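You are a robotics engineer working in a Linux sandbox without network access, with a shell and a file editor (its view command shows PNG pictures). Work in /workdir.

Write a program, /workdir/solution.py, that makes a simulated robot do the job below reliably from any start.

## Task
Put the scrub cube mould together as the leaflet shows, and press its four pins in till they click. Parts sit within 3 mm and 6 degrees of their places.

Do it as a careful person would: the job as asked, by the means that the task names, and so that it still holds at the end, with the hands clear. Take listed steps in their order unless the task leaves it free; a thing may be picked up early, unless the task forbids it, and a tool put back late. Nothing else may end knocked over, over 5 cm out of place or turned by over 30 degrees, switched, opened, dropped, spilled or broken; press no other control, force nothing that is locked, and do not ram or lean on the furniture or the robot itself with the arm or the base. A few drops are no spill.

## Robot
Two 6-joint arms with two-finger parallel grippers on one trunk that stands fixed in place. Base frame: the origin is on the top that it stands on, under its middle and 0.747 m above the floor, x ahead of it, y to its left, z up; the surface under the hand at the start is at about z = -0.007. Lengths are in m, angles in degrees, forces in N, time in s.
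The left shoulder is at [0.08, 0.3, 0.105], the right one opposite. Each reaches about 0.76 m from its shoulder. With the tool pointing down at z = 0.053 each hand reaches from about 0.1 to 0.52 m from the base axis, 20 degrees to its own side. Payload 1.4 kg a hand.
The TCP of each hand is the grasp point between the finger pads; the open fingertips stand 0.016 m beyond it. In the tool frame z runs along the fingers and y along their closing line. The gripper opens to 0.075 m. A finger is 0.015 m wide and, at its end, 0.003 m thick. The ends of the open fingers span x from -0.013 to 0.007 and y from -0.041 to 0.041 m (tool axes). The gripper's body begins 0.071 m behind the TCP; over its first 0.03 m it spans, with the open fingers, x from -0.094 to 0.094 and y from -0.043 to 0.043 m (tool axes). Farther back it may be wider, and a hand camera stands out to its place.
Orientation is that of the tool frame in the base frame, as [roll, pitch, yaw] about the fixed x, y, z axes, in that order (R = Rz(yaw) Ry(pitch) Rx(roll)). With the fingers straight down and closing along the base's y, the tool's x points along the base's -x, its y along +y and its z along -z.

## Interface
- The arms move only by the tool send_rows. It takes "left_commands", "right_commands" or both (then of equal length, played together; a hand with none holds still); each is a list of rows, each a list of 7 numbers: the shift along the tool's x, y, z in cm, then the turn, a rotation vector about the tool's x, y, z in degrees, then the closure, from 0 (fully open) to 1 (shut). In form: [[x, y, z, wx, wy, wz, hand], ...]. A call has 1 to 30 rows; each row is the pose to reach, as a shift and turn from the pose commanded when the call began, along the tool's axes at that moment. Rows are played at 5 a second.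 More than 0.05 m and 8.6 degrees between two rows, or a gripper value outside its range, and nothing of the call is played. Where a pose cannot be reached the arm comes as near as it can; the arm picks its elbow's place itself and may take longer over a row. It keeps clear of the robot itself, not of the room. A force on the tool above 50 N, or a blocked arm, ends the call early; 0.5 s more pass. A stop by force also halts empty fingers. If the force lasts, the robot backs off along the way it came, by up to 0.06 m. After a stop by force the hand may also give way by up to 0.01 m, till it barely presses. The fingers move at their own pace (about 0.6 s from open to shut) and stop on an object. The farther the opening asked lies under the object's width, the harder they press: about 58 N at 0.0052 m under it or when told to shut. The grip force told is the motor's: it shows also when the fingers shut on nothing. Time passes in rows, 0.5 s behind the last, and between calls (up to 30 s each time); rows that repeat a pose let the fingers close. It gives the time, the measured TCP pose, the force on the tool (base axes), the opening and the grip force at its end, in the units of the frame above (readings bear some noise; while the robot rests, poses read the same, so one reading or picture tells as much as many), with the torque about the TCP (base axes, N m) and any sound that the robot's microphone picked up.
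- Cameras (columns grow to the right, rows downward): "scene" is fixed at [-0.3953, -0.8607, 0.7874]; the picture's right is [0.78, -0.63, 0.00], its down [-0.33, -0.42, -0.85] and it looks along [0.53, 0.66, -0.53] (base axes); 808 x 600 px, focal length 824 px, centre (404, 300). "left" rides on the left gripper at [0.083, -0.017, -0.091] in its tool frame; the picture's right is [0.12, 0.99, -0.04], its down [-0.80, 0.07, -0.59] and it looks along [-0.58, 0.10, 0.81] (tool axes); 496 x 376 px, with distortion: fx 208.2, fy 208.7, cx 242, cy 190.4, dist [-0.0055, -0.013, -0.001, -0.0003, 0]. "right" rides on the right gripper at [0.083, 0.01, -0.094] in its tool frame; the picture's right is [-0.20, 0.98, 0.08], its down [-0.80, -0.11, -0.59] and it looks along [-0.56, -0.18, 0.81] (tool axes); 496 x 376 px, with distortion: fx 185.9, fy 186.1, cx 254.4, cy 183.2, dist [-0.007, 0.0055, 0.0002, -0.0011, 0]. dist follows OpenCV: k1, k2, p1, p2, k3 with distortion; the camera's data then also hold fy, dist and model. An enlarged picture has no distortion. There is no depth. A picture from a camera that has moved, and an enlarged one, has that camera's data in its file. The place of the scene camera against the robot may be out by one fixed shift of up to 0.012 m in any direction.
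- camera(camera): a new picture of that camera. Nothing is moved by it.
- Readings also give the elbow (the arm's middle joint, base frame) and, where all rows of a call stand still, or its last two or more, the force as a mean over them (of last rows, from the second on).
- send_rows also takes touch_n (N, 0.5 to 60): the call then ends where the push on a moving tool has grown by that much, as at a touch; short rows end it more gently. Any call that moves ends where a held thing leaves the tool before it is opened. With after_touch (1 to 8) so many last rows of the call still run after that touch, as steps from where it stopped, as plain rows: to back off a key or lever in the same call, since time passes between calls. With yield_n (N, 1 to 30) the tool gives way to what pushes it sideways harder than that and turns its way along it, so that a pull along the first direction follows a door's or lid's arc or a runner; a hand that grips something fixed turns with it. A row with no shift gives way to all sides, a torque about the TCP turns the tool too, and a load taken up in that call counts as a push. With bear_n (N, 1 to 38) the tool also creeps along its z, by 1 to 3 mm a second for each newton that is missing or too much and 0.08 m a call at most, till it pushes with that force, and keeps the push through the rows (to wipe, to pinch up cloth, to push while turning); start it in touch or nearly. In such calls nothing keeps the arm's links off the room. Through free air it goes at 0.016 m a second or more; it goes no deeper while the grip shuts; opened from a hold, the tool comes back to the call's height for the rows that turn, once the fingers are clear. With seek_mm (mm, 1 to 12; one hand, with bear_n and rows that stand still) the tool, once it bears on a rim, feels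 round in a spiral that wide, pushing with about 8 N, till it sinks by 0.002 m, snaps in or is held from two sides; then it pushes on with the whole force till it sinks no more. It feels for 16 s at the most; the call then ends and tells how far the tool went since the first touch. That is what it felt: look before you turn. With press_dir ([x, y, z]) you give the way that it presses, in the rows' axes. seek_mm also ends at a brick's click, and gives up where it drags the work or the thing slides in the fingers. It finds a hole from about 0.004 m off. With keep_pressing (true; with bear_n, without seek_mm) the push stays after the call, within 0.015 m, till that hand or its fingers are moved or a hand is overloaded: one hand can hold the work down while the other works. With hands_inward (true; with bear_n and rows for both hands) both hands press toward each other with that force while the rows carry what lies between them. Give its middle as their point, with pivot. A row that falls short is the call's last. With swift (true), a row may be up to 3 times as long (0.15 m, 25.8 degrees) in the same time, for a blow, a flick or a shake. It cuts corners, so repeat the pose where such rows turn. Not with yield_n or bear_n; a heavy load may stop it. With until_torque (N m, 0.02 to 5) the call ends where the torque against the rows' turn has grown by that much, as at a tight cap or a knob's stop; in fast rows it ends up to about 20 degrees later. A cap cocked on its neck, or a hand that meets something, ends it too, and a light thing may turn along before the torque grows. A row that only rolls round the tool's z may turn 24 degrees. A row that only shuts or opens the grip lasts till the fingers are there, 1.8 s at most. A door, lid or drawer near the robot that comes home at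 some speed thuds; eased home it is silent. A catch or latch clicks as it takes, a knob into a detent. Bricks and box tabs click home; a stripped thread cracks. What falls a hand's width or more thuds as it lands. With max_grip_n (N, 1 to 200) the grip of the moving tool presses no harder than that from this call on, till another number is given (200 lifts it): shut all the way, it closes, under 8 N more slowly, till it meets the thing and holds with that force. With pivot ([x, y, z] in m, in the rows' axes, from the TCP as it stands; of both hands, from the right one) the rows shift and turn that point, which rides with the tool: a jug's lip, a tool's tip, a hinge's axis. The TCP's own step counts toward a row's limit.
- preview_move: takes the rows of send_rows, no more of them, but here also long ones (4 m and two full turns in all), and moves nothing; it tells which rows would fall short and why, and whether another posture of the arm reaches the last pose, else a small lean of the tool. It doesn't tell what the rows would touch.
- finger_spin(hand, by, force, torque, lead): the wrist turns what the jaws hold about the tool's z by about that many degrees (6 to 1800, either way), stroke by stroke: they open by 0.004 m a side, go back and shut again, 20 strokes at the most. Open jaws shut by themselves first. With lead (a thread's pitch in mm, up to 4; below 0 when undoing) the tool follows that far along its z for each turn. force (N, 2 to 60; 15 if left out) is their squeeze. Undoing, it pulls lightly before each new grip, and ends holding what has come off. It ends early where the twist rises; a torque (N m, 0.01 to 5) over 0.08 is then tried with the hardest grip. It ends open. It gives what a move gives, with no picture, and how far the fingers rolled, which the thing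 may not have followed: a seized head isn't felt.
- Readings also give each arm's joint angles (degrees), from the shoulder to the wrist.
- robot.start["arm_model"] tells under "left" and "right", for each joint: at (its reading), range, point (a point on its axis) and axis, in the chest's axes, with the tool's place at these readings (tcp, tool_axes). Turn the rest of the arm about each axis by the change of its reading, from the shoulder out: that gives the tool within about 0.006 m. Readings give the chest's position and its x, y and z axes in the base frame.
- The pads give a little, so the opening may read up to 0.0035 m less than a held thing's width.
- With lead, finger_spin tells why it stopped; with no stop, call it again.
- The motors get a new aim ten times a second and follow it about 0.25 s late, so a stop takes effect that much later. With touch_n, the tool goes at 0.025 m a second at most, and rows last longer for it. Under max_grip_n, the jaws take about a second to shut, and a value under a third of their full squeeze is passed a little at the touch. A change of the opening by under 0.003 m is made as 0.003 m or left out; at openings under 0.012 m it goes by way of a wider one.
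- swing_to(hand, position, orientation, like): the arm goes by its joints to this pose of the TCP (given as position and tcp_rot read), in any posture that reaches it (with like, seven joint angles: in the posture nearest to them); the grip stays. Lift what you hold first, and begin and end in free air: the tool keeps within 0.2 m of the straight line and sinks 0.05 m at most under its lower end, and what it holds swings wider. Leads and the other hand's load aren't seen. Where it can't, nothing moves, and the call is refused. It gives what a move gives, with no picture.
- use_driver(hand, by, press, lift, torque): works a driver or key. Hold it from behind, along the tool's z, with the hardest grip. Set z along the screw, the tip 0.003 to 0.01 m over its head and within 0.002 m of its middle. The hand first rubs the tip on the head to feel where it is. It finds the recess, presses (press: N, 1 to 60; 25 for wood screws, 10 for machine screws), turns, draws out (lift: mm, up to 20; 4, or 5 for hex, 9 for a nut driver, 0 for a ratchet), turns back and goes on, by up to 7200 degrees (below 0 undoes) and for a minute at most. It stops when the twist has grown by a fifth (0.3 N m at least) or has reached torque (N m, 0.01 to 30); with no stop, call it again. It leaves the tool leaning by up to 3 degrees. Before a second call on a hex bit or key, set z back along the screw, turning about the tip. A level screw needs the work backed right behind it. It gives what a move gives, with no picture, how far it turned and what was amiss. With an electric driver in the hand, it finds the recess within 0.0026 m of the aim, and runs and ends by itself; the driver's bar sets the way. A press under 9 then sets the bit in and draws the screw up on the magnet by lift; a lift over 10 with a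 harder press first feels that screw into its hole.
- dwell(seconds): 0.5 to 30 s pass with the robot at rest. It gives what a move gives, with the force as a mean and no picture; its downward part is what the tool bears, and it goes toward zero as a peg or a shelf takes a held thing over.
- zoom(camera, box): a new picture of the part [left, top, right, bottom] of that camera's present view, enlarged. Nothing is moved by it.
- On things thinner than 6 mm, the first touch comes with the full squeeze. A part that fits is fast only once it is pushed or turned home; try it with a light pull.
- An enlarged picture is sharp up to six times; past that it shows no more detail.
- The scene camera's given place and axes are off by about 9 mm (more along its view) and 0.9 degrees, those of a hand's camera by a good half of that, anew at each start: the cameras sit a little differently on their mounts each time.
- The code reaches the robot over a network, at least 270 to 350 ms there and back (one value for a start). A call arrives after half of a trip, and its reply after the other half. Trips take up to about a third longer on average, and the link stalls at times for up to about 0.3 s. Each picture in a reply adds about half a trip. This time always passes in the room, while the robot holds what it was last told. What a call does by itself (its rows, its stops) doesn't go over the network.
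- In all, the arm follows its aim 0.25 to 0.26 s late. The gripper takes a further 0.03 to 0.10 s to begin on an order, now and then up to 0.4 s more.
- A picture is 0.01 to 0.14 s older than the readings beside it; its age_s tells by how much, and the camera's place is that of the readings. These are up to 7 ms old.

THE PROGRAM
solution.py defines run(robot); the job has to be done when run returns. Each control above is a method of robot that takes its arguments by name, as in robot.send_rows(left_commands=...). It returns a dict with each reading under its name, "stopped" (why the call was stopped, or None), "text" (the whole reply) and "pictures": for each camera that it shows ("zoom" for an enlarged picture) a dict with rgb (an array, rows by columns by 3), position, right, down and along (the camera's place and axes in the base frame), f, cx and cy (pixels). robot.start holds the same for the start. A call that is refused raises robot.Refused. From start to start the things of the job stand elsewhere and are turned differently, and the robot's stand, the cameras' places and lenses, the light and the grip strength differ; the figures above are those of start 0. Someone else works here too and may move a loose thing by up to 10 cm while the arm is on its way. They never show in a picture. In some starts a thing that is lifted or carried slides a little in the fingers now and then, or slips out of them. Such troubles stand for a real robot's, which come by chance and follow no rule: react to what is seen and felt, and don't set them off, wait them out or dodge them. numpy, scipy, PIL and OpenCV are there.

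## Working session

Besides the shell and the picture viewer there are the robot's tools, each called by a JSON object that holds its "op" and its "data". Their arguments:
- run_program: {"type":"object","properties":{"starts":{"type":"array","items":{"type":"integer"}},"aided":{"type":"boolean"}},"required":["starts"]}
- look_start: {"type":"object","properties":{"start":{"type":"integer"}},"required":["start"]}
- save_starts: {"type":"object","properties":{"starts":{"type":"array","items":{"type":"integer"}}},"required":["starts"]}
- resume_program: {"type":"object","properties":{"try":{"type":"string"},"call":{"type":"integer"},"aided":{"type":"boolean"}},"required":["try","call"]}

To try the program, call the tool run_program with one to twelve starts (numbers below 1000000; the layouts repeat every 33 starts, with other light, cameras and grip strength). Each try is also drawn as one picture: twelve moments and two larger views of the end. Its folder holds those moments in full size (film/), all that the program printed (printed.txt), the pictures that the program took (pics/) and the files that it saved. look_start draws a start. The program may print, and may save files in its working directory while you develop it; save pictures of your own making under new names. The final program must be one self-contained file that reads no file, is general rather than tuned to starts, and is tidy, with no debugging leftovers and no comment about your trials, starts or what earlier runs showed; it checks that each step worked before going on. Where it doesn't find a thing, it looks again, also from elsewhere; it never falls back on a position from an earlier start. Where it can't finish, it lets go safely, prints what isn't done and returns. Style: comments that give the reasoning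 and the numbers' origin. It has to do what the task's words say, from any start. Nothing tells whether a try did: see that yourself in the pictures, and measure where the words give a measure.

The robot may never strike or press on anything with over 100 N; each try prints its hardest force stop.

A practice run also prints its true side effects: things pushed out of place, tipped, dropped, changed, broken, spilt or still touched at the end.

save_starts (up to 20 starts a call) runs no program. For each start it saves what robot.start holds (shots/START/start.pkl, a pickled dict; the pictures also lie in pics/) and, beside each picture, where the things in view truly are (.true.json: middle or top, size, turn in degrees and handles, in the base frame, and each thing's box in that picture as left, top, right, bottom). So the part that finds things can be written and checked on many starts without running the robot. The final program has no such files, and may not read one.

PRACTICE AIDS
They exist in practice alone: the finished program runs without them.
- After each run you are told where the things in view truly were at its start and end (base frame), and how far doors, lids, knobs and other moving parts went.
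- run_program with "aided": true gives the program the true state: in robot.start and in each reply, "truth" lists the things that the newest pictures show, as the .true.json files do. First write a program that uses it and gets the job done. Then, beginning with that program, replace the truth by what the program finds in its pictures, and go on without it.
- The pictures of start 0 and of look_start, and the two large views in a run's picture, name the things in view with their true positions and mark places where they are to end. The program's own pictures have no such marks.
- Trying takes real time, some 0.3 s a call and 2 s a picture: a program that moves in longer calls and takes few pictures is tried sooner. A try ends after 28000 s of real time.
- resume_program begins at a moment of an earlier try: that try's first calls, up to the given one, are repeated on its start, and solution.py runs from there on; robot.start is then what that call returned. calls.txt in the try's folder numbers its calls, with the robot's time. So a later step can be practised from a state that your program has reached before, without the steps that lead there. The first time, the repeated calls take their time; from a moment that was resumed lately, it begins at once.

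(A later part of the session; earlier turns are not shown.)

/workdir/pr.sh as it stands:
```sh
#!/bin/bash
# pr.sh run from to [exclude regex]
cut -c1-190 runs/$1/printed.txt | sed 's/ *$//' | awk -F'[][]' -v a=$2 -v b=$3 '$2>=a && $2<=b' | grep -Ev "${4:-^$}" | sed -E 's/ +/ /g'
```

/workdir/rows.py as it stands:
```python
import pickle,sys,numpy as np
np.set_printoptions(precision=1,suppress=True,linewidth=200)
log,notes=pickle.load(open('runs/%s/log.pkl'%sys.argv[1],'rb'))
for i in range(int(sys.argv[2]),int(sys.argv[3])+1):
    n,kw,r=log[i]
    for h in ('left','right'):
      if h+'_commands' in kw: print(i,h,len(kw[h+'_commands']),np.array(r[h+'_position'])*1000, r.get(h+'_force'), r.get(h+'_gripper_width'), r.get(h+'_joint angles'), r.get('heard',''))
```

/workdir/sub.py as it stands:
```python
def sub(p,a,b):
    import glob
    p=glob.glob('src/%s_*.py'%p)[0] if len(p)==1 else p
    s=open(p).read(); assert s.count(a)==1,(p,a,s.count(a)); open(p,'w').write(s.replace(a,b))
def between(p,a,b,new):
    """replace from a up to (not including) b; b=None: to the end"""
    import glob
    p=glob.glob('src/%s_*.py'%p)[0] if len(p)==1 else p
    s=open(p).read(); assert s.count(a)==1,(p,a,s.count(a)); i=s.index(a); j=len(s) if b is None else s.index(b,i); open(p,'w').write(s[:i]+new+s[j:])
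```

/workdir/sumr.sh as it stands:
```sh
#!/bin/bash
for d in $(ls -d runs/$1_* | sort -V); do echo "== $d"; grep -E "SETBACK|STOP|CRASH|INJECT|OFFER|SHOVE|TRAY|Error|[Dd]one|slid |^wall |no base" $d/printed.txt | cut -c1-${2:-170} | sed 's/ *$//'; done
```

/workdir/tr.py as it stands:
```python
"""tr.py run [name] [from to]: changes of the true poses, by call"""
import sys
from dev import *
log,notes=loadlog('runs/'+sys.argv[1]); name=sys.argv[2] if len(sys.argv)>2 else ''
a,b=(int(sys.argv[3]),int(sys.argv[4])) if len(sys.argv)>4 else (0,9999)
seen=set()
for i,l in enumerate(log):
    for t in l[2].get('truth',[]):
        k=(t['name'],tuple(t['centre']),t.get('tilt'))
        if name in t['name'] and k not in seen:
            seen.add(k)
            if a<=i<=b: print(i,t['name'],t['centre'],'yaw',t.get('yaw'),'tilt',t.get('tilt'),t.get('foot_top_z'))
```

{"op": "run_program", "data": {"starts": [100,101,102,103,104,105,107,108,110,111,119,126], "aided": true}}

```text
start 100: the program ran to its end; ended at 2129 s after 995 calls; force stops 1, the hardest at 50 N; side effects: none; picture: runs/032_start100/film.png
truly, at the start (base frame, m): side wall middle [0.347, 0.263, 0.023], turned -96.0 degrees; side wall middle [0.387, 0.259, 0.023], turned 84.0 degrees; long divider middle [0.267, 0.272, 0.023], turned -96.0 degrees; long divider middle [0.307, 0.267, 0.023], turned -96.0 degrees; end wall middle [0.304, -0.226, 0.019], turned 79.0 degrees; end wall middle [0.348, -0.235, 0.018], turned 79.0 degrees; cross divider middle [0.185, -0.203, 0.018], turned 79.0 degrees; cross divider middle [0.224, -0.211, 0.018], turned 79.0 degrees; cross divider middle [0.264, -0.219, 0.018], turned -101.0 degrees; locking pin middle [0.206, 0.404,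 0.005], turned 120.0 degrees; locking pin middle [0.209, 0.327, 0.013], turned -53.0 degrees; locking pin middle [0.174, 0.265, 0.005], turned 176.0 degrees; locking pin middle [0.215, 0.207, 0.029], turned -96.0 degrees; mould side tray middle [0.304, 0.268, 0.011], turned -96.0 degrees; mould end tray middle [0.268, -0.219, 0.006], turned -101.0 degrees; card pack middle [0.582, -0.296, 0.012], turned -107.0 degrees
truly, at the end (base frame, m): side wall middle [0.328, 0.005, 0.026], turned 87.0 degrees; side wall middle [0.21, 0.01, 0.026], turned -93.0 degrees; long divider middle [0.251, 0.009, 0.026], turned -93.0 degrees; long divider middle [0.288, 0.007, 0.026], turned -93.0 degrees; end wall middle [0.273, 0.085, 0.031], turned -3.0 degrees; end wall middle [0.266, -0.07, 0.031], turned -3.0 degrees; cross divider middle [0.269, 0.008, 0.031], turned -3.0 degrees; cross divider middle [0.271, 0.045, 0.031], turned -3.0 degrees; cross divider middle [0.268, -0.029, 0.031], turned 177.0 degrees; locking pin middle [0.183, -0.066, 0.029], turned -20.0 degrees; locking pin middle [0.19, 0.089, 0.029], turned 117.0 degrees; locking pin middle [0.347, -0.074, 0.029], turned -40.0 degrees; locking pin middle [0.355, 0.081, 0.029], turned -106.0 degrees; mould side tray middle [0.306, 0.258, 0.011], turned -95.0 degrees; mould end tray middle [0.271, -0.218, 0.006], turned -100.0 degrees

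start 101: the program ran to its end; ended at 1483 s after 725 calls; force stops 0; side effects: none; picture: runs/032_start101/film.png
truly, at the start (base frame, m): side wall middle [0.343, 0.307, 0.024], turned -91.0 degrees; side wall middle [0.387, 0.307, 0.024], turned 89.0 degrees; long divider middle [0.255, 0.309, 0.024], turned -91.0 degrees; long divider middle [0.299, 0.308, 0.024], turned -91.0 degrees; end wall middle [0.322, -0.192, 0.019], turned 89.0 degrees; end wall middle [0.371, -0.193, 0.019], turned 89.0 degrees; cross divider middle [0.189, -0.19, 0.019], turned 89.0 degrees; cross divider middle [0.233, -0.19, 0.019], turned 89.0 degrees; cross divider middle [0.294, -0.195, 0.019], turned 87.0 degrees; locking pin middle [0.21, 0.451, 0.004], turned 90.0 degrees; locking pin middle [0.308, 0.537, 0.005], turned -92.0 degrees; locking pin middle [0.229, 0.285, 0.01], turned 171.0 degrees; locking pin middle [0.204, 0.233, 0.031], turned -91.0 degrees; mould side tray middle [0.296, 0.308, 0.01], turned -91.0 degrees; mould end tray middle [0.281, -0.191, 0.005], turned -91.0 degrees; ribbon reel middle [0.587, -0.379, 0.01], turned -66.0 degrees
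truly, at the end (base frame, m): side wall middle [0.215, 0.055, 0.027], turned 89.0 degrees; side wall middle [0.344, 0.052, 0.027], turned -91.0 degrees; long divider middle [0.259, 0.054, 0.027], turned -91.0 degrees; long divider middle [0.3, 0.053, 0.027], turned -91.0 degrees; end wall middle [0.282, 0.138, 0.032], turned -1.0 degrees; end wall middle [0.278, -0.031, 0.032], turned -1.0 degrees; cross divider middle [0.279, 0.054, 0.032], turned 179.0 degrees; cross divider middle [0.28, 0.094, 0.032], turned -1.0 degrees; cross divider middle [0.278, 0.013, 0.032], turned -1.0 degrees; locking pin middle [0.368, -0.033, 0.031], turned 9.0 degrees; locking pin middle [0.188, -0.03, 0.031], turned 154.0 degrees; locking pin middle [0.191, 0.14, 0.031], turned -173.0 degrees; locking pin middle [0.371, 0.137, 0.031], turned -58.0 degrees; mould side tray middle [0.297, 0.309, 0.01], turned -91.0 degrees; mould end tray middle [0.282, -0.191, 0.005], turned -91.0 degrees

start 102: the program ran to its end; ended at 1304 s after 741 calls; force stops 0; side effects: none; picture: runs/032_start102/film.png
truly, at the start (base frame, m): side wall middle [0.305, 0.277, 0.026], turned -84.0 degrees; side wall middle [0.35, 0.281, 0.026], turned 96.0 degrees; long divider middle [0.215, 0.268, 0.026], turned -84.0 degrees; long divider middle [0.26, 0.272, 0.026], turned -84.0 degrees; end wall middle [0.347, -0.229, 0.02], turned 97.0 degrees; end wall middle [0.397, -0.222, 0.02], turned 97.0 degrees; cross divider middle [0.211, -0.247, 0.02], turned 97.0 degrees; cross divider middle [0.256, -0.241, 0.02], turned 97.0 degrees; cross divider middle [0.301, -0.235, 0.02], turned 97.0 degrees; locking pin middle [0.167, 0.439, 0.006], turned -79.0 degrees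; locking pin middle [0.219, 0.402, 0.01], turned 156.0 degrees; locking pin middle [0.129, 0.23, 0.01], turned 141.0 degrees; locking pin middle [0.172, 0.184, 0.033], turned -84.0 degrees; mould end tray middle [0.305, -0.234, 0.006], turned -83.0 degrees; mould side tray middle [0.257, 0.272, 0.011], turned -84.0 degrees; mailer bundle middle [0.556, 0.45, 0.017], turned -83.0 degrees
truly, at the end (base frame, m): side wall middle [0.205, 0.009, 0.029], turned -84.0 degrees; side wall middle [0.337, 0.024, 0.029], turned -84.0 degrees; long divider middle [0.25, 0.014, 0.029], turned -84.0 degrees; long divider middle [0.292, 0.019, 0.029], turned -84.0 degrees; end wall middle [0.262, 0.104, 0.034], turned 6.0 degrees; end wall middle [0.279, -0.071, 0.034], turned 6.0 degrees; cross divider middle [0.27, 0.017, 0.034], turned -174.0 degrees; cross divider middle [0.275, -0.025, 0.034], turned -174.0 degrees; cross divider middle [0.266, 0.059, 0.034], turned 6.0 degrees; locking pin middle [0.372, -0.061, 0.033], turned -70.0 degrees; locking pin middle [0.354, 0.113, 0.033], turned 53.0 degrees; locking pin middle [0.169, 0.094, 0.033], turned 67.0 degrees; locking pin middle [0.187, -0.08, 0.033], turned -139.0 degrees; mould side tray middle [0.257, 0.272, 0.011], turned -84.0 degrees; mould end tray middle [0.305, -0.234, 0.006], turned -82.0 degrees

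start 103: the program ran to its end; ended at 1363 s after 652 calls; force stops 0; side effects: none; picture: runs/032_start103/film.png
truly, at the start (base frame, m): side wall middle [0.377, 0.325, 0.025], turned -95.0 degrees; side wall middle [0.42, 0.322, 0.025], turned 85.0 degrees; long divider middle [0.29, 0.332, 0.025], turned -95.0 degrees; long divider middle [0.333, 0.329, 0.025], turned -95.0 degrees; end wall middle [0.338, -0.186, 0.02], turned 89.0 degrees; end wall middle [0.387, -0.186, 0.02], turned 89.0 degrees; cross divider middle [0.206, -0.184, 0.02], turned 89.0 degrees; cross divider middle [0.25, -0.185, 0.02], turned 89.0 degrees; cross divider middle [0.293, -0.185, 0.02], turned 89.0 degrees; locking pin middle [0.272, 0.359, 0.011], turned 153.0 degrees; locking pin middle [0.28, 0.476, 0.006], turned 52.0 degrees; locking pin middle [0.224, 0.33, 0.032], turned 56.0 degrees; locking pin middle [0.235, 0.26, 0.032], turned -95.0 degrees; mould side tray middle [0.33, 0.329, 0.012], turned -95.0 degrees; mould end tray middle [0.297, -0.185, 0.007], turned -91.0 degrees; card pack middle [0.601, -0.253, 0.014], turned -75.0 degrees
truly, at the end (base frame, m): side wall middle [0.234, 0.082, 0.028], turned 85.0 degrees; side wall middle [0.362, 0.071, 0.028], turned 85.0 degrees; long divider middle [0.278, 0.078, 0.028], turned -95.0 degrees; long divider middle [0.318, 0.075, 0.028], turned 85.0 degrees; end wall middle [0.305, 0.16, 0.034], turned 175.0 degrees; end wall middle [0.291, -0.008, 0.034], turned -5.0 degrees; cross divider middle [0.302, 0.116, 0.034], turned 175.0 degrees; cross divider middle [0.298, 0.076, 0.034], turned -4.0 degrees; cross divider middle [0.295, 0.036, 0.034], turned -5.0 degrees; locking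 pin middle [0.216, 0.168, 0.032], turned 154.0 degrees; locking pin middle [0.38, -0.016, 0.032], turned -17.0 degrees; locking pin middle [0.202, 0.0, 0.032], turned 24.0 degrees; locking pin middle [0.394, 0.152, 0.032], turned -47.0 degrees; mould side tray middle [0.33, 0.329, 0.012], turned -95.0 degrees
truly, parts that move: brown carton back wall turns from 90 (shut) to 0 (open) degrees: 178 at the start, 178 to 178 on the way, 178 at the end

start 104: the program ran to its end; ended at 1698 s after 830 calls; force stops 0; side effects: none; picture: runs/032_start104/film.png
truly, at the start (base frame, m): side wall middle [0.391, 0.342, 0.029], turned -96.0 degrees; side wall middle [0.436, 0.338, 0.029], turned 84.0 degrees; long divider middle [0.301, 0.352, 0.029], turned -96.0 degrees; long divider middle [0.346, 0.347, 0.029], turned -96.0 degrees; end wall middle [0.325, -0.222, 0.023], turned 89.0 degrees; end wall middle [0.375, -0.223, 0.023], turned 89.0 degrees; cross divider middle [0.172, -0.213, 0.023], turned 86.0 degrees; cross divider middle [0.219, -0.239, 0.023], turned 85.0 degrees; cross divider middle [0.278, -0.221, 0.023], turned 89.0 degrees; locking pin middle [0.283, 0.401, 0.014], turned 76.0 degrees; locking pin middle [0.264, 0.535, 0.009], turned -87.0 degrees; locking pin middle [0.168, 0.37, 0.009], turned -26.0 degrees; locking pin middle [0.243, 0.278, 0.035], turned -96.0 degrees; mould side tray middle [0.343, 0.347, 0.014], turned -96.0 degrees; mould end tray middle [0.283, -0.221, 0.009], turned -91.0 degrees; ribbon reel middle [0.57, -0.335, 0.014], turned -136.0 degrees
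truly, at the end (base frame, m): side wall middle [0.221, 0.09, 0.032], turned 95.0 degrees; side wall middle [0.354, 0.101, 0.032], turned -85.0 degrees; long divider middle [0.308, 0.097, 0.032], turned -85.0 degrees; long divider middle [0.266, 0.094, 0.032], turned 95.0 degrees; end wall middle [0.28, 0.183, 0.037], turned -175.0 degrees; end wall middle [0.295, 0.009, 0.037], turned 5.0 degrees; cross divider middle [0.284, 0.138, 0.037], turned -175.0 degrees; cross divider middle [0.291, 0.054, 0.037], turned 5.0 degrees; cross divider middle [0.288, 0.096, 0.037], turned 5.0 degrees; locking pin middle [0.187, 0.174, 0.035], turned 155.0 degrees; locking pin middle [0.203, 0.0, 0.035], turned -134.0 degrees; locking pin middle [0.372, 0.191, 0.035], turned -8.0 degrees; locking pin middle [0.388, 0.017, 0.035], turned -10.0 degrees; mould side tray middle [0.346, 0.348, 0.014], turned -96.0 degrees; mould end tray middle [0.283, -0.221, 0.009], turned -91.0 degrees

start 105: the program ran to its end; ended at 1374 s after 646 calls; force stops 0; side effects: none; picture: runs/032_start105/film.png
truly, at the start (base frame, m): side wall middle [0.297, 0.242, 0.02], turned -85.0 degrees; side wall middle [0.337, 0.246, 0.02], turned 95.0 degrees; long divider middle [0.217, 0.235, 0.02], turned -85.0 degrees; long divider middle [0.257, 0.239, 0.02], turned -85.0 degrees; end wall middle [0.342, -0.276, 0.015], turned 95.0 degrees; end wall middle [0.387, -0.272, 0.015], turned 95.0 degrees; cross divider middle [0.221, -0.288, 0.015], turned 95.0 degrees; cross divider middle [0.261, -0.284, 0.015], turned 95.0 degrees; cross divider middle [0.301, -0.28, 0.015], turned 95.0 degrees; locking pin middle [0.198, 0.232, 0.007], turned 8.0 degrees;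 locking pin middle [0.137, 0.343, 0.006], turned 127.0 degrees; locking pin middle [0.136, 0.213, 0.006], turned -132.0 degrees; locking pin middle [0.178, 0.161, 0.026], turned -85.0 degrees; mould end tray middle [0.305, -0.28, 0.003], turned -85.0 degrees; mould side tray middle [0.254, 0.239, 0.007], turned -85.0 degrees; mailer bundle middle [0.572, 0.413, 0.017], turned -83.0 degrees
truly, at the end (base frame, m): side wall middle [0.207, -0.021, 0.023], turned 94.0 degrees; side wall middle [0.324, -0.012, 0.023], turned 94.0 degrees; long divider middle [0.247, -0.018, 0.023], turned -86.0 degrees; long divider middle [0.284, -0.015, 0.023], turned -86.0 degrees; end wall middle [0.271, -0.094, 0.027], turned 4.0 degrees; end wall middle [0.26, 0.06, 0.027], turned 4.0 degrees; cross divider middle [0.268, -0.054, 0.027], turned -176.0 degrees; cross divider middle [0.262, 0.021, 0.027], turned -176.0 degrees; cross divider middle [0.265, -0.017, 0.027], turned 4.0 degrees; locking pin middle [0.189, -0.1, 0.026], turned 122.0 degrees; locking pin middle [0.178, 0.055, 0.026], turned 27.0 degrees; locking pin middle [0.342, 0.067, 0.026], turned 126.0 degrees; locking pin middle [0.353, -0.088, 0.026], turned 158.0 degrees; mould end tray middle [0.307, -0.28, 0.003], turned -84.0 degrees; mould side tray middle [0.254, 0.237, 0.007], turned -85.0 degrees

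start 107: the program ran to its end; ended at 1047 s after 534 calls; force stops 0; side effects: none; picture: runs/032_start107/film.png
truly, at the start (base frame, m): side wall middle [0.385, 0.362, 0.028], turned -95.0 degrees; side wall middle [0.429, 0.358, 0.028], turned 85.0 degrees; long divider middle [0.297, 0.369, 0.028], turned -95.0 degrees; long divider middle [0.341, 0.365, 0.028], turned -95.0 degrees; end wall middle [0.353, -0.149, 0.023], turned 90.0 degrees; end wall middle [0.402, -0.149, 0.023], turned 90.0 degrees; cross divider middle [0.22, -0.15, 0.023], turned 90.0 degrees; cross divider middle [0.264, -0.15, 0.023], turned 90.0 degrees; cross divider middle [0.308, -0.149, 0.023], turned 90.0 degrees; locking pin middle [0.247, 0.5, 0.013], turned 62.0 degrees; locking pin middle [0.25, 0.398, 0.035], turned 128.0 degrees; locking pin middle [0.193, 0.37, 0.009], turned 173.0 degrees; locking pin middle [0.242, 0.296, 0.035], turned -95.0 degrees; mould side tray middle [0.338, 0.366, 0.014], turned -95.0 degrees; mould end tray middle [0.312, -0.149, 0.009], turned -90.0 degrees; mould base middle [0.306, 0.112, 0.009], turned -95.0 degrees
truly, at the end (base frame, m): side wall middle [0.371, 0.106, 0.031], turned 85.0 degrees; side wall middle [0.242, 0.117, 0.031], turned 85.0 degrees; long divider middle [0.327, 0.11, 0.031], turned -95.0 degrees; long divider middle [0.286, 0.113, 0.031], turned 85.0 degrees; end wall middle [0.315, 0.196, 0.036], turned 175.0 degrees; end wall middle [0.299, 0.027, 0.036], turned -5.0 degrees; cross divider middle [0.31, 0.152, 0.036], turned 175.0 degrees; cross divider middle [0.307, 0.112, 0.036], turned 175.0 degrees; cross divider middle [0.302, 0.071, 0.036], turned -5.0 degrees;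 locking pin middle [0.388, 0.019, 0.035], turned -150.0 degrees; locking pin middle [0.209, 0.035, 0.035], turned -99.0 degrees; locking pin middle [0.225, 0.204, 0.035], turned -21.0 degrees; locking pin middle [0.404, 0.188, 0.035], turned -177.0 degrees; mould side tray middle [0.338, 0.365, 0.014], turned -94.0 degrees

start 108: the program ran to its end; ended at 1093 s after 551 calls; force stops 0; side effects: none; picture: runs/032_start108/film.png
truly, at the start (base frame, m): side wall middle [0.376, 0.374, 0.029], turned -92.0 degrees; side wall middle [0.421, 0.373, 0.029], turned 88.0 degrees; long divider middle [0.286, 0.377, 0.029], turned -92.0 degrees; long divider middle [0.331, 0.375, 0.029], turned -92.0 degrees; end wall middle [0.371, -0.157, 0.024], turned 91.0 degrees; end wall middle [0.421, -0.157, 0.024], turned 91.0 degrees; cross divider middle [0.217, -0.158, 0.024], turned 94.0 degrees; cross divider middle [0.28, -0.158, 0.024], turned -71.0 degrees; cross divider middle [0.325, -0.158, 0.024], turned 91.0 degrees; locking pin middle [0.237, 0.404, 0.036], turned -42.0 degrees; locking pin middle [0.185, 0.347, 0.009], turned -176.0 degrees; locking pin middle [0.234, 0.299, 0.036], turned -92.0 degrees; mould side tray middle [0.328, 0.376, 0.015], turned -92.0 degrees; mould end tray middle [0.329, -0.158, 0.009], turned -89.0 degrees; mould base middle [0.309, 0.121, 0.009], turned -92.0 degrees; ribbon reel middle [0.601, -0.316, 0.013], turned -94.0 degrees
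truly, at the end (base frame, m): side wall middle [0.243, 0.122, 0.032], turned -91.0 degrees; side wall middle [0.375, 0.119, 0.032], turned -91.0 degrees; long divider middle [0.288, 0.121, 0.032], turned -91.0 degrees; long divider middle [0.33, 0.12, 0.032], turned 89.0 degrees; end wall middle [0.311, 0.208, 0.037], turned 179.0 degrees; end wall middle [0.307, 0.034, 0.037], turned -1.0 degrees; cross divider middle [0.311, 0.162, 0.037], turned 179.0 degrees; cross divider middle [0.31, 0.121, 0.037], turned -1.0 degrees; cross divider middle [0.308, 0.079, 0.037], turned -1.0 degrees; locking pin middle [0.215, 0.036, 0.036], turned 175.0 degrees; locking pin middle [0.399, 0.031, 0.036], turned -95.0 degrees; locking pin middle [0.219, 0.21, 0.036], turned 129.0 degrees; locking pin middle [0.404, 0.205, 0.036], turned -37.0 degrees; mould side tray middle [0.328, 0.375, 0.015], turned -91.0 degrees

start 110: the program ran to its end; ended at 1336 s after 658 calls; force stops 0; side effects: none; picture: runs/032_start110/film.png
truly, at the start (base frame, m): side wall middle [0.389, 0.324, 0.019], turned -95.0 degrees; side wall middle [0.432, 0.321, 0.019], turned 85.0 degrees; long divider middle [0.304, 0.332, 0.019], turned -95.0 degrees; long divider middle [0.347, 0.328, 0.019], turned -95.0 degrees; end wall middle [0.336, -0.188, 0.014], turned 80.0 degrees; end wall middle [0.384, -0.197, 0.014], turned 80.0 degrees; cross divider middle [0.208, -0.166, 0.014], turned 80.0 degrees; cross divider middle [0.267, -0.176, 0.014], turned 86.0 degrees; cross divider middle [0.293, -0.181, 0.014], turned 80.0 degrees; locking pin middle [0.235, 0.429, 0.011], turned -89.0 degrees; locking pin middle [0.258, 0.361, 0.026], turned 87.0 degrees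; locking pin middle [0.254, 0.311, 0.026], turned -97.0 degrees; locking pin middle [0.25, 0.261, 0.026], turned -95.0 degrees; mould side tray middle [0.344, 0.328, 0.006], turned -95.0 degrees; ribbon reel middle [0.545, -0.351, 0.006], turned -123.0 degrees; mould end tray middle [0.297, -0.182, 0.001], turned -100.0 degrees
truly, at the end (base frame, m): side wall middle [0.256, 0.076, 0.022], turned 85.0 degrees; side wall middle [0.382, 0.065, 0.022], turned -95.0 degrees; long divider middle [0.339, 0.069, 0.022], turned -95.0 degrees; long divider middle [0.299, 0.072, 0.022], turned 85.0 degrees; end wall middle [0.327, 0.153, 0.027], turned 175.0 degrees; end wall middle [0.311, -0.012, 0.027], turned -5.0 degrees; cross divider middle [0.323, 0.111, 0.027], turned 175.0 degrees; cross divider middle [0.315, 0.031, 0.027], turned -5.0 degrees; cross divider middle [0.319, 0.071, 0.027], turned -5.0 degrees; locking pin middle [0.239, 0.162, 0.026], turned 131.0 degrees; locking pin middle [0.414, 0.145, 0.026], turned 53.0 degrees; locking pin middle [0.224, -0.003, 0.026], turned 114.0 degrees; locking pin middle [0.399, -0.02, 0.026], turned -179.0 degrees; mould side tray middle [0.345, 0.328, 0.006], turned -95.0 degrees; mould end tray middle [0.296, -0.182, 0.001], turned -100.0 degrees

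start 111: the program ran to its end; ended at 1251 s after 632 calls; force stops 0; side effects: none; picture: runs/032_start111/film.png
truly, at the start (base frame, m): side wall middle [0.37, 0.227, 0.026], turned -94.0 degrees; side wall middle [0.413, 0.224, 0.026], turned 86.0 degrees; long divider middle [0.284, 0.234, 0.026], turned -94.0 degrees; long divider middle [0.327, 0.23, 0.026], turned -94.0 degrees; end wall middle [0.34, -0.33, 0.021], turned 84.0 degrees; end wall middle [0.388, -0.336, 0.021], turned 84.0 degrees; cross divider middle [0.211, -0.316, 0.021], turned 84.0 degrees; cross divider middle [0.254, -0.321, 0.021], turned 102.0 degrees; cross divider middle [0.296, -0.325, 0.021], turned 84.0 degrees; locking pin middle [0.29, 0.357, 0.011], turned 55.0 degrees; locking pin middle [0.234, 0.212, 0.032], turned -94.0 degrees; locking pin middle [0.23, 0.162, 0.032], turned -94.0 degrees; mould end tray middle [0.3, -0.326, 0.007], turned -96.0 degrees; mould side tray middle [0.324, 0.23, 0.012], turned -94.0 degrees; card pack middle [0.611, -0.301, 0.013], turned -97.0 degrees; ribbon reel middle [0.555, -0.454, 0.012], turned -48.0 degrees
truly, at the end (base frame, m): side wall middle [0.355, -0.028, 0.029], turned 85.0 degrees; side wall middle [0.23, -0.017, 0.029], turned -95.0 degrees; long divider middle [0.272, -0.021, 0.029], turned -94.0 degrees; long divider middle [0.312, -0.025, 0.029], turned 86.0 degrees; end wall middle [0.286, -0.106, 0.034], turned -5.0 degrees; end wall middle [0.299, 0.06, 0.034], turned -5.0 degrees; cross divider middle [0.292, -0.023, 0.034], turned 175.0 degrees; cross divider middle [0.289, -0.063, 0.034], turned 175.0 degrees; cross divider middle [0.296, 0.017, 0.034], turned -5.0 degrees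; locking pin middle [0.211, 0.067, 0.032], turned -119.0 degrees; locking pin middle [0.198, -0.099, 0.032], turned -142.0 degrees; locking pin middle [0.374, -0.113, 0.032], turned -140.0 degrees; mould end tray middle [0.3, -0.326, 0.007], turned -96.0 degrees; mould side tray middle [0.324, 0.231, 0.012], turned -94.0 degrees

start 119: the program ran to its end; ended at 1397 s after 674 calls; force stops 1, the hardest at 50 N; side effects: none; picture: runs/032_start119/film.png
truly, at the start (base frame, m): side wall middle [0.322, 0.294, 0.021], turned -84.0 degrees; side wall middle [0.366, 0.299, 0.021], turned 96.0 degrees; long divider middle [0.235, 0.285, 0.021], turned -84.0 degrees; long divider middle [0.279, 0.289, 0.021], turned -84.0 degrees; end wall middle [0.385, -0.26, 0.016], turned 77.0 degrees; end wall middle [0.433, -0.27, 0.016], turned 77.0 degrees; cross divider middle [0.256, -0.231, 0.016], turned 77.0 degrees; cross divider middle [0.299, -0.24, 0.016], turned 77.0 degrees; cross divider middle [0.342, -0.25, 0.016], turned 77.0 degrees; locking pin middle [0.201, 0.383, 0.007], turned -95.0 degrees; locking pin middle [0.164, 0.298, 0.009], turned 6.0 degrees; locking pin middle [0.189, 0.254, 0.028], turned -110.0 degrees; locking pin middle [0.194, 0.204, 0.028], turned -84.0 degrees; mould end tray middle [0.345, -0.251, 0.002], turned -103.0 degrees; mould side tray middle [0.276, 0.289, 0.007], turned -84.0 degrees; mailer bundle middle [0.577, 0.473, 0.073], turned -86.0 degrees
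truly, at the end (base frame, m): side wall middle [0.227, 0.028, 0.024], turned 96.0 degrees; side wall middle [0.355, 0.041, 0.024], turned 96.0 degrees; long divider middle [0.311, 0.037, 0.024], turned 96.0 degrees; long divider middle [0.27, 0.032, 0.024], turned 96.0 degrees; end wall middle [0.3, -0.05, 0.029], turned 6.0 degrees; end wall middle [0.282, 0.118, 0.029], turned 6.0 degrees; cross divider middle [0.286, 0.075, 0.029], turned 6.0 degrees; cross divider middle [0.291, 0.035, 0.029], turned 6.0 degrees; cross divider middle [0.295, -0.006, 0.029], turned 6.0 degrees; locking pin middle [0.371, 0.128, 0.028], turned 145.0 degrees; locking pin middle [0.21, -0.06, 0.028], turned 125.0 degrees; locking pin middle [0.192, 0.109, 0.028], turned 72.0 degrees; locking pin middle [0.389, -0.041, 0.028], turned 11.0 degrees; mould side tray middle [0.276, 0.295, 0.007], turned -86.0 degrees; mould end tray middle [0.345, -0.251, 0.002], turned -103.0 degrees

start 126: the program ran to its end; ended at 1198 s after 609 calls; force stops 0; side effects: none; picture: runs/032_start126/film.png
truly, at the start (base frame, m): side wall middle [0.359, 0.28, 0.029], turned -95.0 degrees; side wall middle [0.404, 0.276, 0.029], turned 85.0 degrees; long divider middle [0.269, 0.287, 0.029], turned -95.0 degrees; long divider middle [0.314, 0.283, 0.029], turned -95.0 degrees; end wall middle [0.296, -0.243, 0.024], turned 86.0 degrees; end wall middle [0.346, -0.246, 0.024], turned 86.0 degrees; cross divider middle [0.177, -0.239, 0.024], turned 87.0 degrees; cross divider middle [0.205, -0.237, 0.024], turned 86.0 degrees; cross divider middle [0.25, -0.24, 0.024], turned 86.0 degrees; locking pin middle [0.204, 0.365, 0.018], turned 8.0 degrees; locking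 pin middle [0.239, 0.322, 0.036], turned 178.0 degrees; locking pin middle [0.115, 0.285, 0.009], turned -172.0 degrees; locking pin middle [0.212, 0.213, 0.036], turned -95.0 degrees; mould side tray middle [0.311, 0.284, 0.015], turned -95.0 degrees; mould end tray middle [0.254, -0.24, 0.01], turned -94.0 degrees; card pack middle [0.604, -0.294, 0.016], turned -102.0 degrees
truly, at the end (base frame, m): side wall middle [0.211, 0.036, 0.032], turned 85.0 degrees; side wall middle [0.342, 0.025, 0.032], turned -95.0 degrees; long divider middle [0.298, 0.029, 0.032], turned -95.0 degrees; long divider middle [0.256, 0.032, 0.032], turned 85.0 degrees; end wall middle [0.284, 0.117, 0.038], turned -5.0 degrees; end wall middle [0.27, -0.056, 0.038], turned -5.0 degrees; cross divider middle [0.273, -0.011, 0.038], turned -5.0 degrees; cross divider middle [0.28, 0.073, 0.038], turned -5.0 degrees; cross divider middle [0.277, 0.031, 0.038], turned -5.0 degrees; locking pin middle [0.361, -0.064, 0.036], turned 173.0 degrees; locking pin middle [0.193, 0.125, 0.036], turned 21.0 degrees; locking pin middle [0.178, -0.048, 0.036], turned 129.0 degrees; locking pin middle [0.376, 0.109, 0.036], turned -17.0 degrees; mould side tray middle [0.314, 0.283, 0.015], turned -95.0 degrees; mould end tray middle [0.254, -0.24, 0.01], turned -94.0 degrees
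```

```bash
cd /workdir; ./sumr.sh 032 130 | grep -v " slid \|^wall"; python3 tr.py 032_start111 pin 560 700 | tail -4
```

```text
== runs/032_start100
[514] SETBACK the pin hasn't gone home
[642] SETBACK the pin hasn't gone home
[666] STOP stopped in row 2 (right hand): the force on the tool passed its limit at 50 N (the readings are from after the stop); t
[666] SETBACK the right arm was stopped: stopped in row 2 (right hand): the force on the tool passed its limit at 50 N (the readin
[692] SHOVE pin left -24.1 [203.37 339.79  16.14] [204.82 399.77  16.14] [ 0.26 -0.   -0.97]
[714] TRAY moved [-4.3   7.09 -2.18  0.66  0.28 -2.71]
[720] SHOVE pin left -25.4 [208.33 357.91  14.81] [218.21 417.1   14.81] [ 0.25 -0.07 -0.97]
[724] SETBACK the pin isn't where it was
[738] SHOVE pin left -25.9 [208.58 358.09  13.85] [218.5  417.27  13.85] [ 0.26 -0.   -0.97]
[758] TRAY moved [ 0.13  7.16 -2.25  0.68  0.22 -2.15]
[763] SHOVE pin left -24.7 [214.11 382.16  14.72] [220.12 411.55  14.72] [ 0.25 -0.07 -0.97]
[767] SETBACK the pin isn't where it was
[780] SHOVE pin left -25.8 [214.16 381.91  14.78] [220.24 411.28  14.78] [ 0.26 -0.   -0.97]
[804] SHOVE pin left -35.7 [217.47 383.5   10.3 ] [183.84 300.02  10.3 ] [ 0.17 -0.31 -0.93]
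[818] TRAY moved [ -2.09 -13.72  -2.6    1.09   0.29   3.48]
[824] SHOVE pin left -28.2 [208.19 363.28  14.24] [212.61 392.95  14.24] [ 0.25  0.26 -0.93]
[845] SHOVE pin left -45.0 [211.6  369.48  11.62] [182.33 284.37  11.62] [ 0.17 -0.31 -0.93]
[861] TRAY moved [  1.87 -12.31  -2.42   0.95   0.17   2.92]
[867] SHOVE pin left -26.7 [204.33 347.24  14.15] [207.19 377.11  14.15] [-0.   -0.26 -0.97]
[876] SETBACK the pin isn't where it was
[889] SHOVE pin left -59.5 [205.3  349.76  13.93] [208.64 379.57  13.93] [ 0.35  0.42 -0.84]
[946] SETBACK the pin doesn't go in
Done: the mould is together and its four pins are home.
== runs/032_start101
[467] SETBACK the pin doesn't go in
Done: the mould is together and its four pins are home.
== runs/032_start102
[653] SETBACK the pin doesn't go in
Done: the mould is together and its four pins are home.
== runs/032_start103
[410] SETBACK the pin isn't where it was
Done: the mould is together and its four pins are home.
== runs/032_start104
[410] STOP stopped in row 6 (left hand): the held thing left the tool; the commanded pose is now the measured one ["left joints al
[410] SETBACK the left arm was stopped: stopped in row 6 (left hand): the held thing left the tool; the commanded pose is now the
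[508] SETBACK the mould isn't where it was
[696] STOP stopped in row 7 (left hand): the held thing left the tool; the commanded pose is now the measured one ["left joints al
[696] SETBACK the left arm was stopped: stopped in row 7 (left hand): the held thing left the tool; the commanded pose is now the
[752] SETBACK the mould isn't where it was
[777] SETBACK the mould isn't where it was
Done: the mould is together and its four pins are home.
== runs/032_start105
[563] STOP None ["right hand out of reach, approached as far as the arm can: row 2 (row 2: the arm would meet the robot's body; sh
[563] SETBACK the right arm was stopped: out of reach
Done: the mould is together and its four pins are home.
== runs/032_start107
Done: the mould is together and its four pins are home.
== runs/032_start108
Done: the mould is together and its four pins are home.
== runs/032_start110
[517] SETBACK the fingers have met something beside the pin
[554] SETBACK the fingers have met something beside the pin
Done: the mould is together and its four pins are home.
== runs/032_start111
Done: the mould is together and its four pins are home.
== runs/032_start119
[506] STOP stopped in row 2 (left hand): the force on the tool passed its limit at 50 N (the readings are from after the stop); th
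[506] SETBACK the left arm was stopped: stopped in row 2 (left hand): the force on the tool passed its limit at 50 N (the readings
[522] SHOVE pin left -31.1 [163.51 289.01  10.41] [150.7  408.33  10.41] [-0.25  0.26 -0.93]
[546] TRAY moved [ 0.49  5.19 -0.61  0.14 -0.12 -2.08]
[561] SETBACK the fingers haven't closed on the pin as they should
[574] SHOVE pin left -25.1 [159.21 359.74  10.64] [154.86 419.59  10.64] [-0.   -0.26 -0.97]
Done: the mould is together and its four pins are home.
== runs/032_start126
Done: the mould is together and its four pins are home.
622 locking pin [0.198, -0.099, 0.038] yaw -142.0 tilt 0 [0.012, 0.063]
623 locking pin [0.198, -0.099, 0.037] yaw -142.0 tilt 1 [0.011, 0.063]
624 locking pin [0.198, -0.099, 0.032] yaw -142.0 tilt 1 [0.007, 0.058]
625 locking pin [0.198, -0.099, 0.032] yaw -142.0 tilt 0 [0.007, 0.058]
```

```bash
cd /workdir; grep -h "^wall" runs/032_*/printed.txt; ls -ld --time-style=full-iso runs/032_* solution.py ed4.py | awk '{print $6,$7,$9}'; python3 tr.py 032_start111 pin 330 700 | awk '$4=="[0.387," || $4=="[0.388,"' | tail -2; uptime
```

```text
wall 3292 cpu 424 calls 996
wall 2348 cpu 201 calls 726
wall 2212 cpu 165 calls 742
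wall 2087 cpu 187 calls 653
wall 2652 cpu 290 calls 831
wall 2144 cpu 219 calls 647
wall 1533 cpu 103 calls 535
wall 1615 cpu 117 calls 552
wall 1933 cpu 155 calls 659
wall 2038 cpu 133 calls 633
wall 2125 cpu 197 calls 675
wall 1842 cpu 135 calls 610
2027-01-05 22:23:40.023602526 ed4.py
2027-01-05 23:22:00.123730451 runs/032_start100
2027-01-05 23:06:57.519697462 runs/032_start101
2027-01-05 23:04:36.287692300 runs/032_start102
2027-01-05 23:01:52.935686330 runs/032_start103
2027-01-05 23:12:00.627708540 runs/032_start104
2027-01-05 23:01:52.823686326 runs/032_start105
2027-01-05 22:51:40.463663944 runs/032_start107
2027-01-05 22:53:01.235666896 runs/032_start108
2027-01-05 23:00:17.251682832 runs/032_start110
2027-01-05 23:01:07.223684659 runs/032_start111
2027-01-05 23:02:32.603687779 runs/032_start119
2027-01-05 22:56:46.259675121 runs/032_start126
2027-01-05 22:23:40.063602527 solution.py
548 locking pin [0.388, 0.144, 0.012] yaw 86.0 tilt 90 [0.002, 0.022]
562 locking pin [0.388, 0.143, 0.054] yaw 83.0 tilt 90 [0.044, 0.064]
 05:22:38 up 1 day,  4:17,  0 users,  load average: 0.01, 0.01, 0.00
```

```bash
cd /workdir && X="steer|held|mould \[|push|refit|gripped|plate|straddle"; python3 tr.py 032_start111 pin 330 560 | grep "0.3[89].*0.032\]" | tail -2; ./pr.sh 032_start101 355 500 "$X" | head -24; echo; ./pr.sh 032_start102 530 690 "$X" | head -24; echo; ./pr.sh 032_start100 900 996 "$X" | head -24
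```

```text
421 locking pin [0.387, 0.054, 0.032] yaw 17.0 tilt 1 [0.007, 0.058]
422 locking pin [0.387, 0.053, 0.032] yaw 17.0 tilt 0 [0.007, 0.058]
[356] DELIVER -0.0 -inf
[377] at [ 0.49 0.1 -1.62] [ 0.7 -1.6 2.4]
[398] rises pin [-9.17] 0.94
[398] MOVE pin left -9.1 [315.14 540.15 1.86] lean 90 w 19 [0. 0.] [162.21 -27.39 -1.8 ] [ 0.02 -0. -1. ]
[407] DELIVER -inf -5.4
[407] LAY [ 248.23 -106.94 8.58] [-1. 0.02 0. ]
[412] laid [1.08 0.1 0.47] [-0.3 -0.7 2.2]
[415] MOVE pin right -8.2 [ 248.23 -106.94 8.58] lean 58 w 19 [0. 0.] [ 85.9 -91.05 36.67] [ 0.53 -0. -0.85]
[430] DELIVER -2.3 -inf
[443] at [ 9.37 -0.07 11.06] [-1.9 -3.6 9.2]
[464] at [-0.14 4.88 10.95] [1.2 1.1 5.9]
[467] slid [-1.73 0.02 -1.55 -0.02 13.05 0.08] 0.85
[467] SETBACK the pin doesn't go in
[477] DELIVER -inf -6.0
[477] LAY [ 248.23 -106.94 8.58] [-1. 0.02 0. ]
[484] laid [0.74 1.2 3.46] [-1.4 -0.9 7.5]
[496] pin [226.56 275.48 6.14] [-0.14 -0.99 -0. ] [0.87 0.68] [0.95 0.68] miss 0.1

[534] rises pin [-9.81] 0.91
[534] MOVE pin left -16.4 [114.98 230.51 12.31] lean 90 w 19 [0. 0.] [-347.32 29.4 -3.58] [-0.18 0.34 -0.92]
[550] DELIVER -inf -7.1
[550] LAY [264.6 366.5 12.58] [-0.91 0.42 0. ]
[554] laid [-0.54 1.69 -0.06] [0.4 0.5 6.3]
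[557] MOVE pin left -7.1 [264.6 366.5 12.58] lean 66 w 19 [0. 0.] [-88.52 -93.82 37.78] [ 0.41 -0. -0.91]
[567] DELIVER -2.4 -inf
[583] at [ 7.96 -2.2 12.68] [-5.8 9.1 12.7]
[595] at [ 7.47 -8.04 13.2 ] [0.2 3.5 7.5]
[613] at [ 4.07 -7.81 12.64] [1.8 5.6 7. ]
[625] at [-0.09 -6.01 13.2 ] [2.2 6.1 6.1]
[637] at [ 5.95 -8.47 12.81] [-2.4 -0.7 7.8]
[652] at [-2.19 -5.21 13.38] [0.1 2.4 6.7]
[653] SETBACK the pin doesn't go in
[663] DELIVER -13.4 -9.2
[663] LAY [238.77 361.46 12.58] [0.94 0.35 0. ]
[669] laid [-0.33 0.16 -0.07] [0.6 0.4 3.5]
[680] pin [238.72 362.42 10.53] [ 0.94 0.35 -0.01] [0.82 0.61] [0.82 0.62] miss 0.1
[680] MOVE pin left -10.3 [238.72 362.42 10.53] lean 58 w 19 [0. 0.] [-88.52 -93.82 37.78] [ 0.54 -0. -0.84]

[901] shoved [ 0.19 -1.46 -0.66] [-0.2 -3.9 1.1] 2.4
[913] pin [208.9 357.23 14.66] [0. 0.99 0.12] [0.92 0.59] [1.21 0.59] miss 0.1
[913] pin [205.07 352.76 25.02] [-0.38 0.3 0.88] [0.33 0.25] [ 0. -0.] miss 1.2
[913] MOVE pin left -25.7 [208.9 357.23 14.66] lean 90 w 17 [0. 0.] [-426.71 0.34 -5.58] [-0.12 -0. -0.99]
[925] DELIVER -inf -20.0
[925] LAY [288.08 435.63 6.01] [-0.43 0.9 0. ]
[929] laid [ 1.07 -0.83 -0.28] [-0.8 0.4 2.3]
[932] MOVE pin left -17.3 [288.08 435.63 6.01] lean 54 w 17 [0. 0.] [-78.26 -82.95 33.4 ] [ 0.59 -0. -0.81]
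[942] DELIVER -5.2 -inf
[946] SETBACK the pin doesn't go in
[955] DELIVER -13.2 -26.4
[967] at [2.56 0.17 4.76] [-3. 2.5 9.8]
[968] deeper [ 1.59 1.33 -4.14] [ 5.5 -2.3 7.5]
[993] rises pin [-8.5] 0.91
```

```bash
cd /workdir && ./pr.sh 032_start104 490 520 "push|refit|gripped|plate|straddle" | head -24; echo; ./pr.sh 032_start104 735 790 "steer|held|push|refit|gripped|plate|straddle" | head -30; echo; ./pr.sh 032_start100 490 545 "steer|held|refit|gripped|plate|straddle|mould \[" | head -30
```

```text
[490] held [ 0.51 -0.02 0.13 -0.01 -1.75 0.05] 0.95
[490] mould [-0.01 -0.5 -0.66 -0.01 0.14 0.28] 0.58
[490] steer [ 1.3 -0.68 -1.54]
[493] held [ 0.73 -0.01 -0.1 -0.03 -1.73 0.1 ] 0.96
[493] mould [-0.32 -0.57 0.05 0.12 0.08 0.13] 0.57
[493] steer [ 1.06 -0.41 -1.37]
[496] held [ 0.78 -0.03 -0.12 -0.01 -1.88 0.04] 0.94
[496] mould [-0.14 -0.06 0.05 -0.18 -0.1 -0. ] 0.59
[496] steer [ 1.46 -0.9 0.83]
[499] held [ 1.55 -0.07 -1.1 -0.01 -1.72 0.06] 0.95
[499] mould [ 0.11 -0.14 -0.02 -0.18 -0.03 0.1 ] 0.60
[499] steer [-0.32 -0.2 2.42]
[502] held [ 0.99 -0.03 0.29 0.01 -3.4 -0.02] 0.85
[502] mould [-0.78 -1.04 -0.93 0.01 0.5 -0.43] 0.75
[502] at [4.9 0.48 4.46] [-2.9 1.9 5.5]
[505] held [ 1.73 0.05 -1.07 -0.05 -1.15 0.17] 0.88
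[505] mould [-0.44 -3.45 1.17 0.22 -0.28 2.23] 0.65
[508] held [ 1.23 -0.01 -0.18 -0.03 -2.55 0.09] 0.89
[508] mould [-0.2 -1.87 0.22 -0.34 -0.45 1.18] 0.50
[508] SETBACK the mould isn't where it was
[516] find mould [-5.19 2.23 -3.69 0.52 -0.1 3.79] [0.87 0.5 0.12 0.15 0.56 0.41 0.87]
[517] held [ 2.38 -0.16 -1.7 -0. -2.5 0.06] 0.80
[517] DELIVER -4.0 -inf

[739] DELIVER -0.3 -inf
[743] mould [ 1.73 4.28 2.17 -0.74 -0.01 0.28] 0.74
[746] mould [-0.9 0.3 0.85 0.34 -0.13 0.02] 0.71
[749] mould [ 1.14 -0.46 0.21 0.27 0.25 -0.47] 0.59
[752] mould [-0.21 0.22 0.17 0.05 0.18 0.14] 0.53
[752] SETBACK the mould isn't where it was
[761] find mould [-2.32 3.39 -3.13 0.47 -0.27 0.6 ] [0.88 0.46 0.17 0.15 0.54 0.38 0.88]
[762] DELIVER -13.4 -23.1
[768] mould [ 4.19 2.19 1.85 -1.08 -0.68 -0.35] 0.76
[771] mould [-1.15 -0.51 1.12 0.46 -0.05 0.1 ] 0.71
[774] mould [-0.03 -0.06 -0.06 0.25 0.19 -0.13] 0.62
[777] mould [-0.04 0.16 0.03 0.01 0.09 0.02] 0.52
[777] SETBACK the mould isn't where it was
[786] find mould [-1.72 2.63 -2.58 0.55 -0.28 0.34] [0.88 0.45 0.14 0.15 0.37 0.53 0.88]
[787] DELIVER -25.1 -24.4

[506] push 4 [-1.04 0.03 -8.21] [-0.9 -0.9 3.5] None
[507] push 8 [-0.01 -2.32 -8.33] [-0.7 -1.4 6.1] None
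[508] push 12 [-0.89 -2.29 -8.8 ] [ 0.4 0. 10.9] None
[509] push 16 [ -1.84 -7.01 -10.33] [ 0.6 -0.6 17.5] None
[510] push 20 [ -1.44 -8.37 -11.2 ] [-1.5 -2. 21.5] None
[514] rises pin [-2.14] 0.92
[514] SETBACK the pin hasn't gone home
[533] push 4 [-0.23 -0.01 -8.93] [-0.9 -3.2 4.8] None
[534] push 8 [ 0.29 0.06 -8.7 ] [1.3 3.2 9.1] None
[535] push 12 [ 0.02 -0.07 -8.58] [ 0.2 0.9 11.9] None
[536] push 16 [-0.44 -0.01 -9.05] [ 0.7 0.7 16.8] None
[537] push 20 [-0.08 0.04 -9.78] [-0.8 0.4 18.5] None
[538] push 24 [ -0.22 0.78 -13.59] [-0.7 1. 21.8] snap
[539] push 28 [ -1.01 -1. -15.35] [-1. 1.7 27.7] None
[540] push 32 [ -1.31 -1.28 -17.18] [-1. 1.1 31.3] None
[544] rises pin [-8.35] 0.89
```

```bash
cd /workdir && python3 exp/h2.py 032_start102:583:l 032_start102:595:l 032_start101:443:r; ./pr.sh 032_start102 567 596 "mould" | cut -c1-100;  ./pr.sh 032_start101 430 444 "xx" | cut -c1-100; python3 rows.py 032_start101 438 443; python3 rows.py 032_start102 578 595; python3 tr.py 032_start101 pin 436 446
```

```text
032_start102:583:l force [-5.8  9.1 12.7] table -2.3131683594843007 joints [ 93.3 -46.2 163.6  13.2 141.7  33.8]
  11.0 [-79.9  -5.3   0. ] [79.9  5.3 38.4] tool [ 5.4 10.6 15. ]
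  12.5 [-104.4   -5.3    0. ] [104.4   5.3  49. ] tool [ 5.4 10.6 15. ]
  13.8 [ -40. -110. -200.] [ 40. 110. -40.] tool [  50.  -10. -112.]
  19.2 [-1000. -1000. -1000.] [1000.  1000.    -2.3] tool [ 78.5 -20.7 -97.4]
032_start102:595:l force [0.2 3.5 7.5] table -2.3131683594843007 joints [ 95.  -47.4 164.8  12.3 143.1  36.8]
  11.0 [-79.9  -5.3   0. ] [79.9  5.3 38.4] tool [ 5.4 10.6 15. ]
  14.8 [-104.4   -5.3    0. ] [104.4   5.3  49. ] tool [ 5.4 10.6 15. ]
  15.9 [ -40. -110. -200.] [ 40. 110. -40.] tool [  50.  -10. -112.]
  17.6 [-1000. -1000. -1000.] [1000.  1000.    -2.3] tool [ 78.5 -20.7 -97.4]
032_start101:443:r force [-1.9 -3.6  9.2] table -5.871830694063541 joints [ 72.8 -29.9 158.1  -5.6 110.2  13.5]
  9.8 [-77.6  -5.1   0. ] [77.6  5.1 37.3] tool [  5.4 -10.   15. ]
  10.2 [-101.3   -5.1    0. ] [101.3   5.1  47.6] tool [  5.4 -10.   15. ]
  22.7 [-1000. -1000. -1000.] [1000.  1000.    -5.9] tool [ 88.5  11.7 -97.4]
  31.4 [-77.6  -2.1   0. ] [77.6  2.1 37.3] tool [ 1.1 10.  15. ]
[567] held [ 0.41 0.09 0.27 -0.14 -0.38 0.65] 0.95
[567] DELIVER -2.4 -inf
[571] held [ 0.62 -0.01 -0.01 0.01 -0.7 -0.03] 0.87
[574] held [ 0.24 0.11 0.68 0.02 -0.26 -0.08] 0.88
[574] steer [-0.21 1.97 0.03]
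[577] held [ 0.11 0.2 0.93 0.02 -0.62 -0.11] 0.92
[577] steer [ 0.09 2.2 -3.57]
[580] held [ 0.23 0.12 0.69 0.02 -0.31 -0.09] 0.88
[580] steer [ 0.11 -0.55 0.11]
[583] held [-0.65 0.32 1.29 -0.08 -0.1 0.27] 0.71
[583] at [ 7.96 -2.2 12.68] [-5.8 9.1 12.7]
[586] held [-1.3 0.5 2.32 -0.16 -0.99 0.59] 0.85
[589] held [-0.94 0.37 1.6 -0.1 -0.98 0.36] 0.79
[589] steer [-1.38 2.81 -1.58]
[592] held [-1.11 0.4 1.85 -0.13 -0.79 0.46] 0.80
[592] steer [-0.64 0.16 -0.17]
[595] held [-1.11 0.45 1.83 -0.1 -0.48 0.31] 0.77
[595] at [ 7.47 -8.04 13.2 ] [0.2 3.5 7.5]
[430] held [ 0.47 -0.02 -0.2 -0.05 -0.2 0.17] 0.96
[430] DELIVER -2.3 -inf
[434] held [ 0.12 0.02 0.17 -0.04 0.45 0.13] 0.94
[434] mould [-0.76 5.35 3.58 0.16 0.2 0.05] 0.75
[437] held [ 0.19 0.01 0.16 -0.06 0.23 0.22] 0.94
[437] mould [ 0.61 -0.17 1.34 0.05 0.02 -0.1 ] 0.66
[437] steer [-0.44 0.73 2.62]
[440] held [ 0.19 0.01 0.19 -0.05 0.02 0.17] 0.96
[440] mould [-0.02 -0.1 -0.21 -0.17 -0.06 0.08] 0.75
[440] steer [-0.68 -0.2 -0.68]
[443] held [-2.08 -0.16 0.4 0.1 5.9 -0.34] 0.79
[443] mould [ 0.81 -1.33 -0.8 -0.24 -0.32 0.14] 0.81
[443] at [ 9.37 -0.07 11.06] [-1.9 -3.6 9.2]
438 right 1 [180.8 -36.2  73.2] [-0.6, 0.1, 1.4] 0.0169 [73.3, -30.8, 0.0, 154.2, 3.0, 108.4, 17.9] 
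441 right 7 [186.8 -29.1  69.3] [-1.9, -3.6, 9.2] 0.0169 [72.9, -29.3, 0.0, 157.1, -5.0, 108.8, 17.0] 
578 left 1 [162.7  96.2  82.1] [1.4, 1.9, -1.5] 0.018 [92.9, -47.5, 0.0, 160.7, 18.8, 140.8, 36.2] 
581 left 9 [165.3  92.   77.1] [-5.8, 9.1, 12.7] 0.018 [93.3, -46.1, 0.0, 163.3, 12.5, 142.7, 34.4] 
584 left 1 [164.5  96.5  77.5] [0.7, -1.8, -3.7] 0.018 [93.7, -47.0, 0.0, 162.8, 15.2, 142.9, 34.3] 
587 left 1 [156.8 101.2  79.8] [2.9, -0.9, -1.8] 0.018 [95.8, -49.4, 0.0, 161.7, 21.0, 143.2, 39.0] 
590 left 1 [157.9 100.1  80.9] [-0.5, 1.3, -0.7] 0.018 [95.3, -49.1, 0.0, 161.4, 20.7, 142.8, 38.5] 
593 left 9 [160.7  90.2  76.9] [0.2, 3.5, 7.5] 0.018 [95.0, -47.4, 0.0, 164.5, 11.5, 143.9, 37.3] 
438 locking pin [0.188, -0.029, 0.053] yaw -106.0 tilt 1 [0.027, 0.079]
441 locking pin [0.193, -0.024, 0.051] yaw -104.0 tilt 7 [0.023, 0.078]
441 locking pin [0.371, 0.137, 0.031] yaw -58.0 tilt 0 [0.005, 0.057]
444 locking pin [0.193, -0.026, 0.051] yaw -103.0 tilt 8 [0.024, 0.079]
446 locking pin [0.192, -0.026, 0.051] yaw -103.0 tilt 8 [0.024, 0.079]
```

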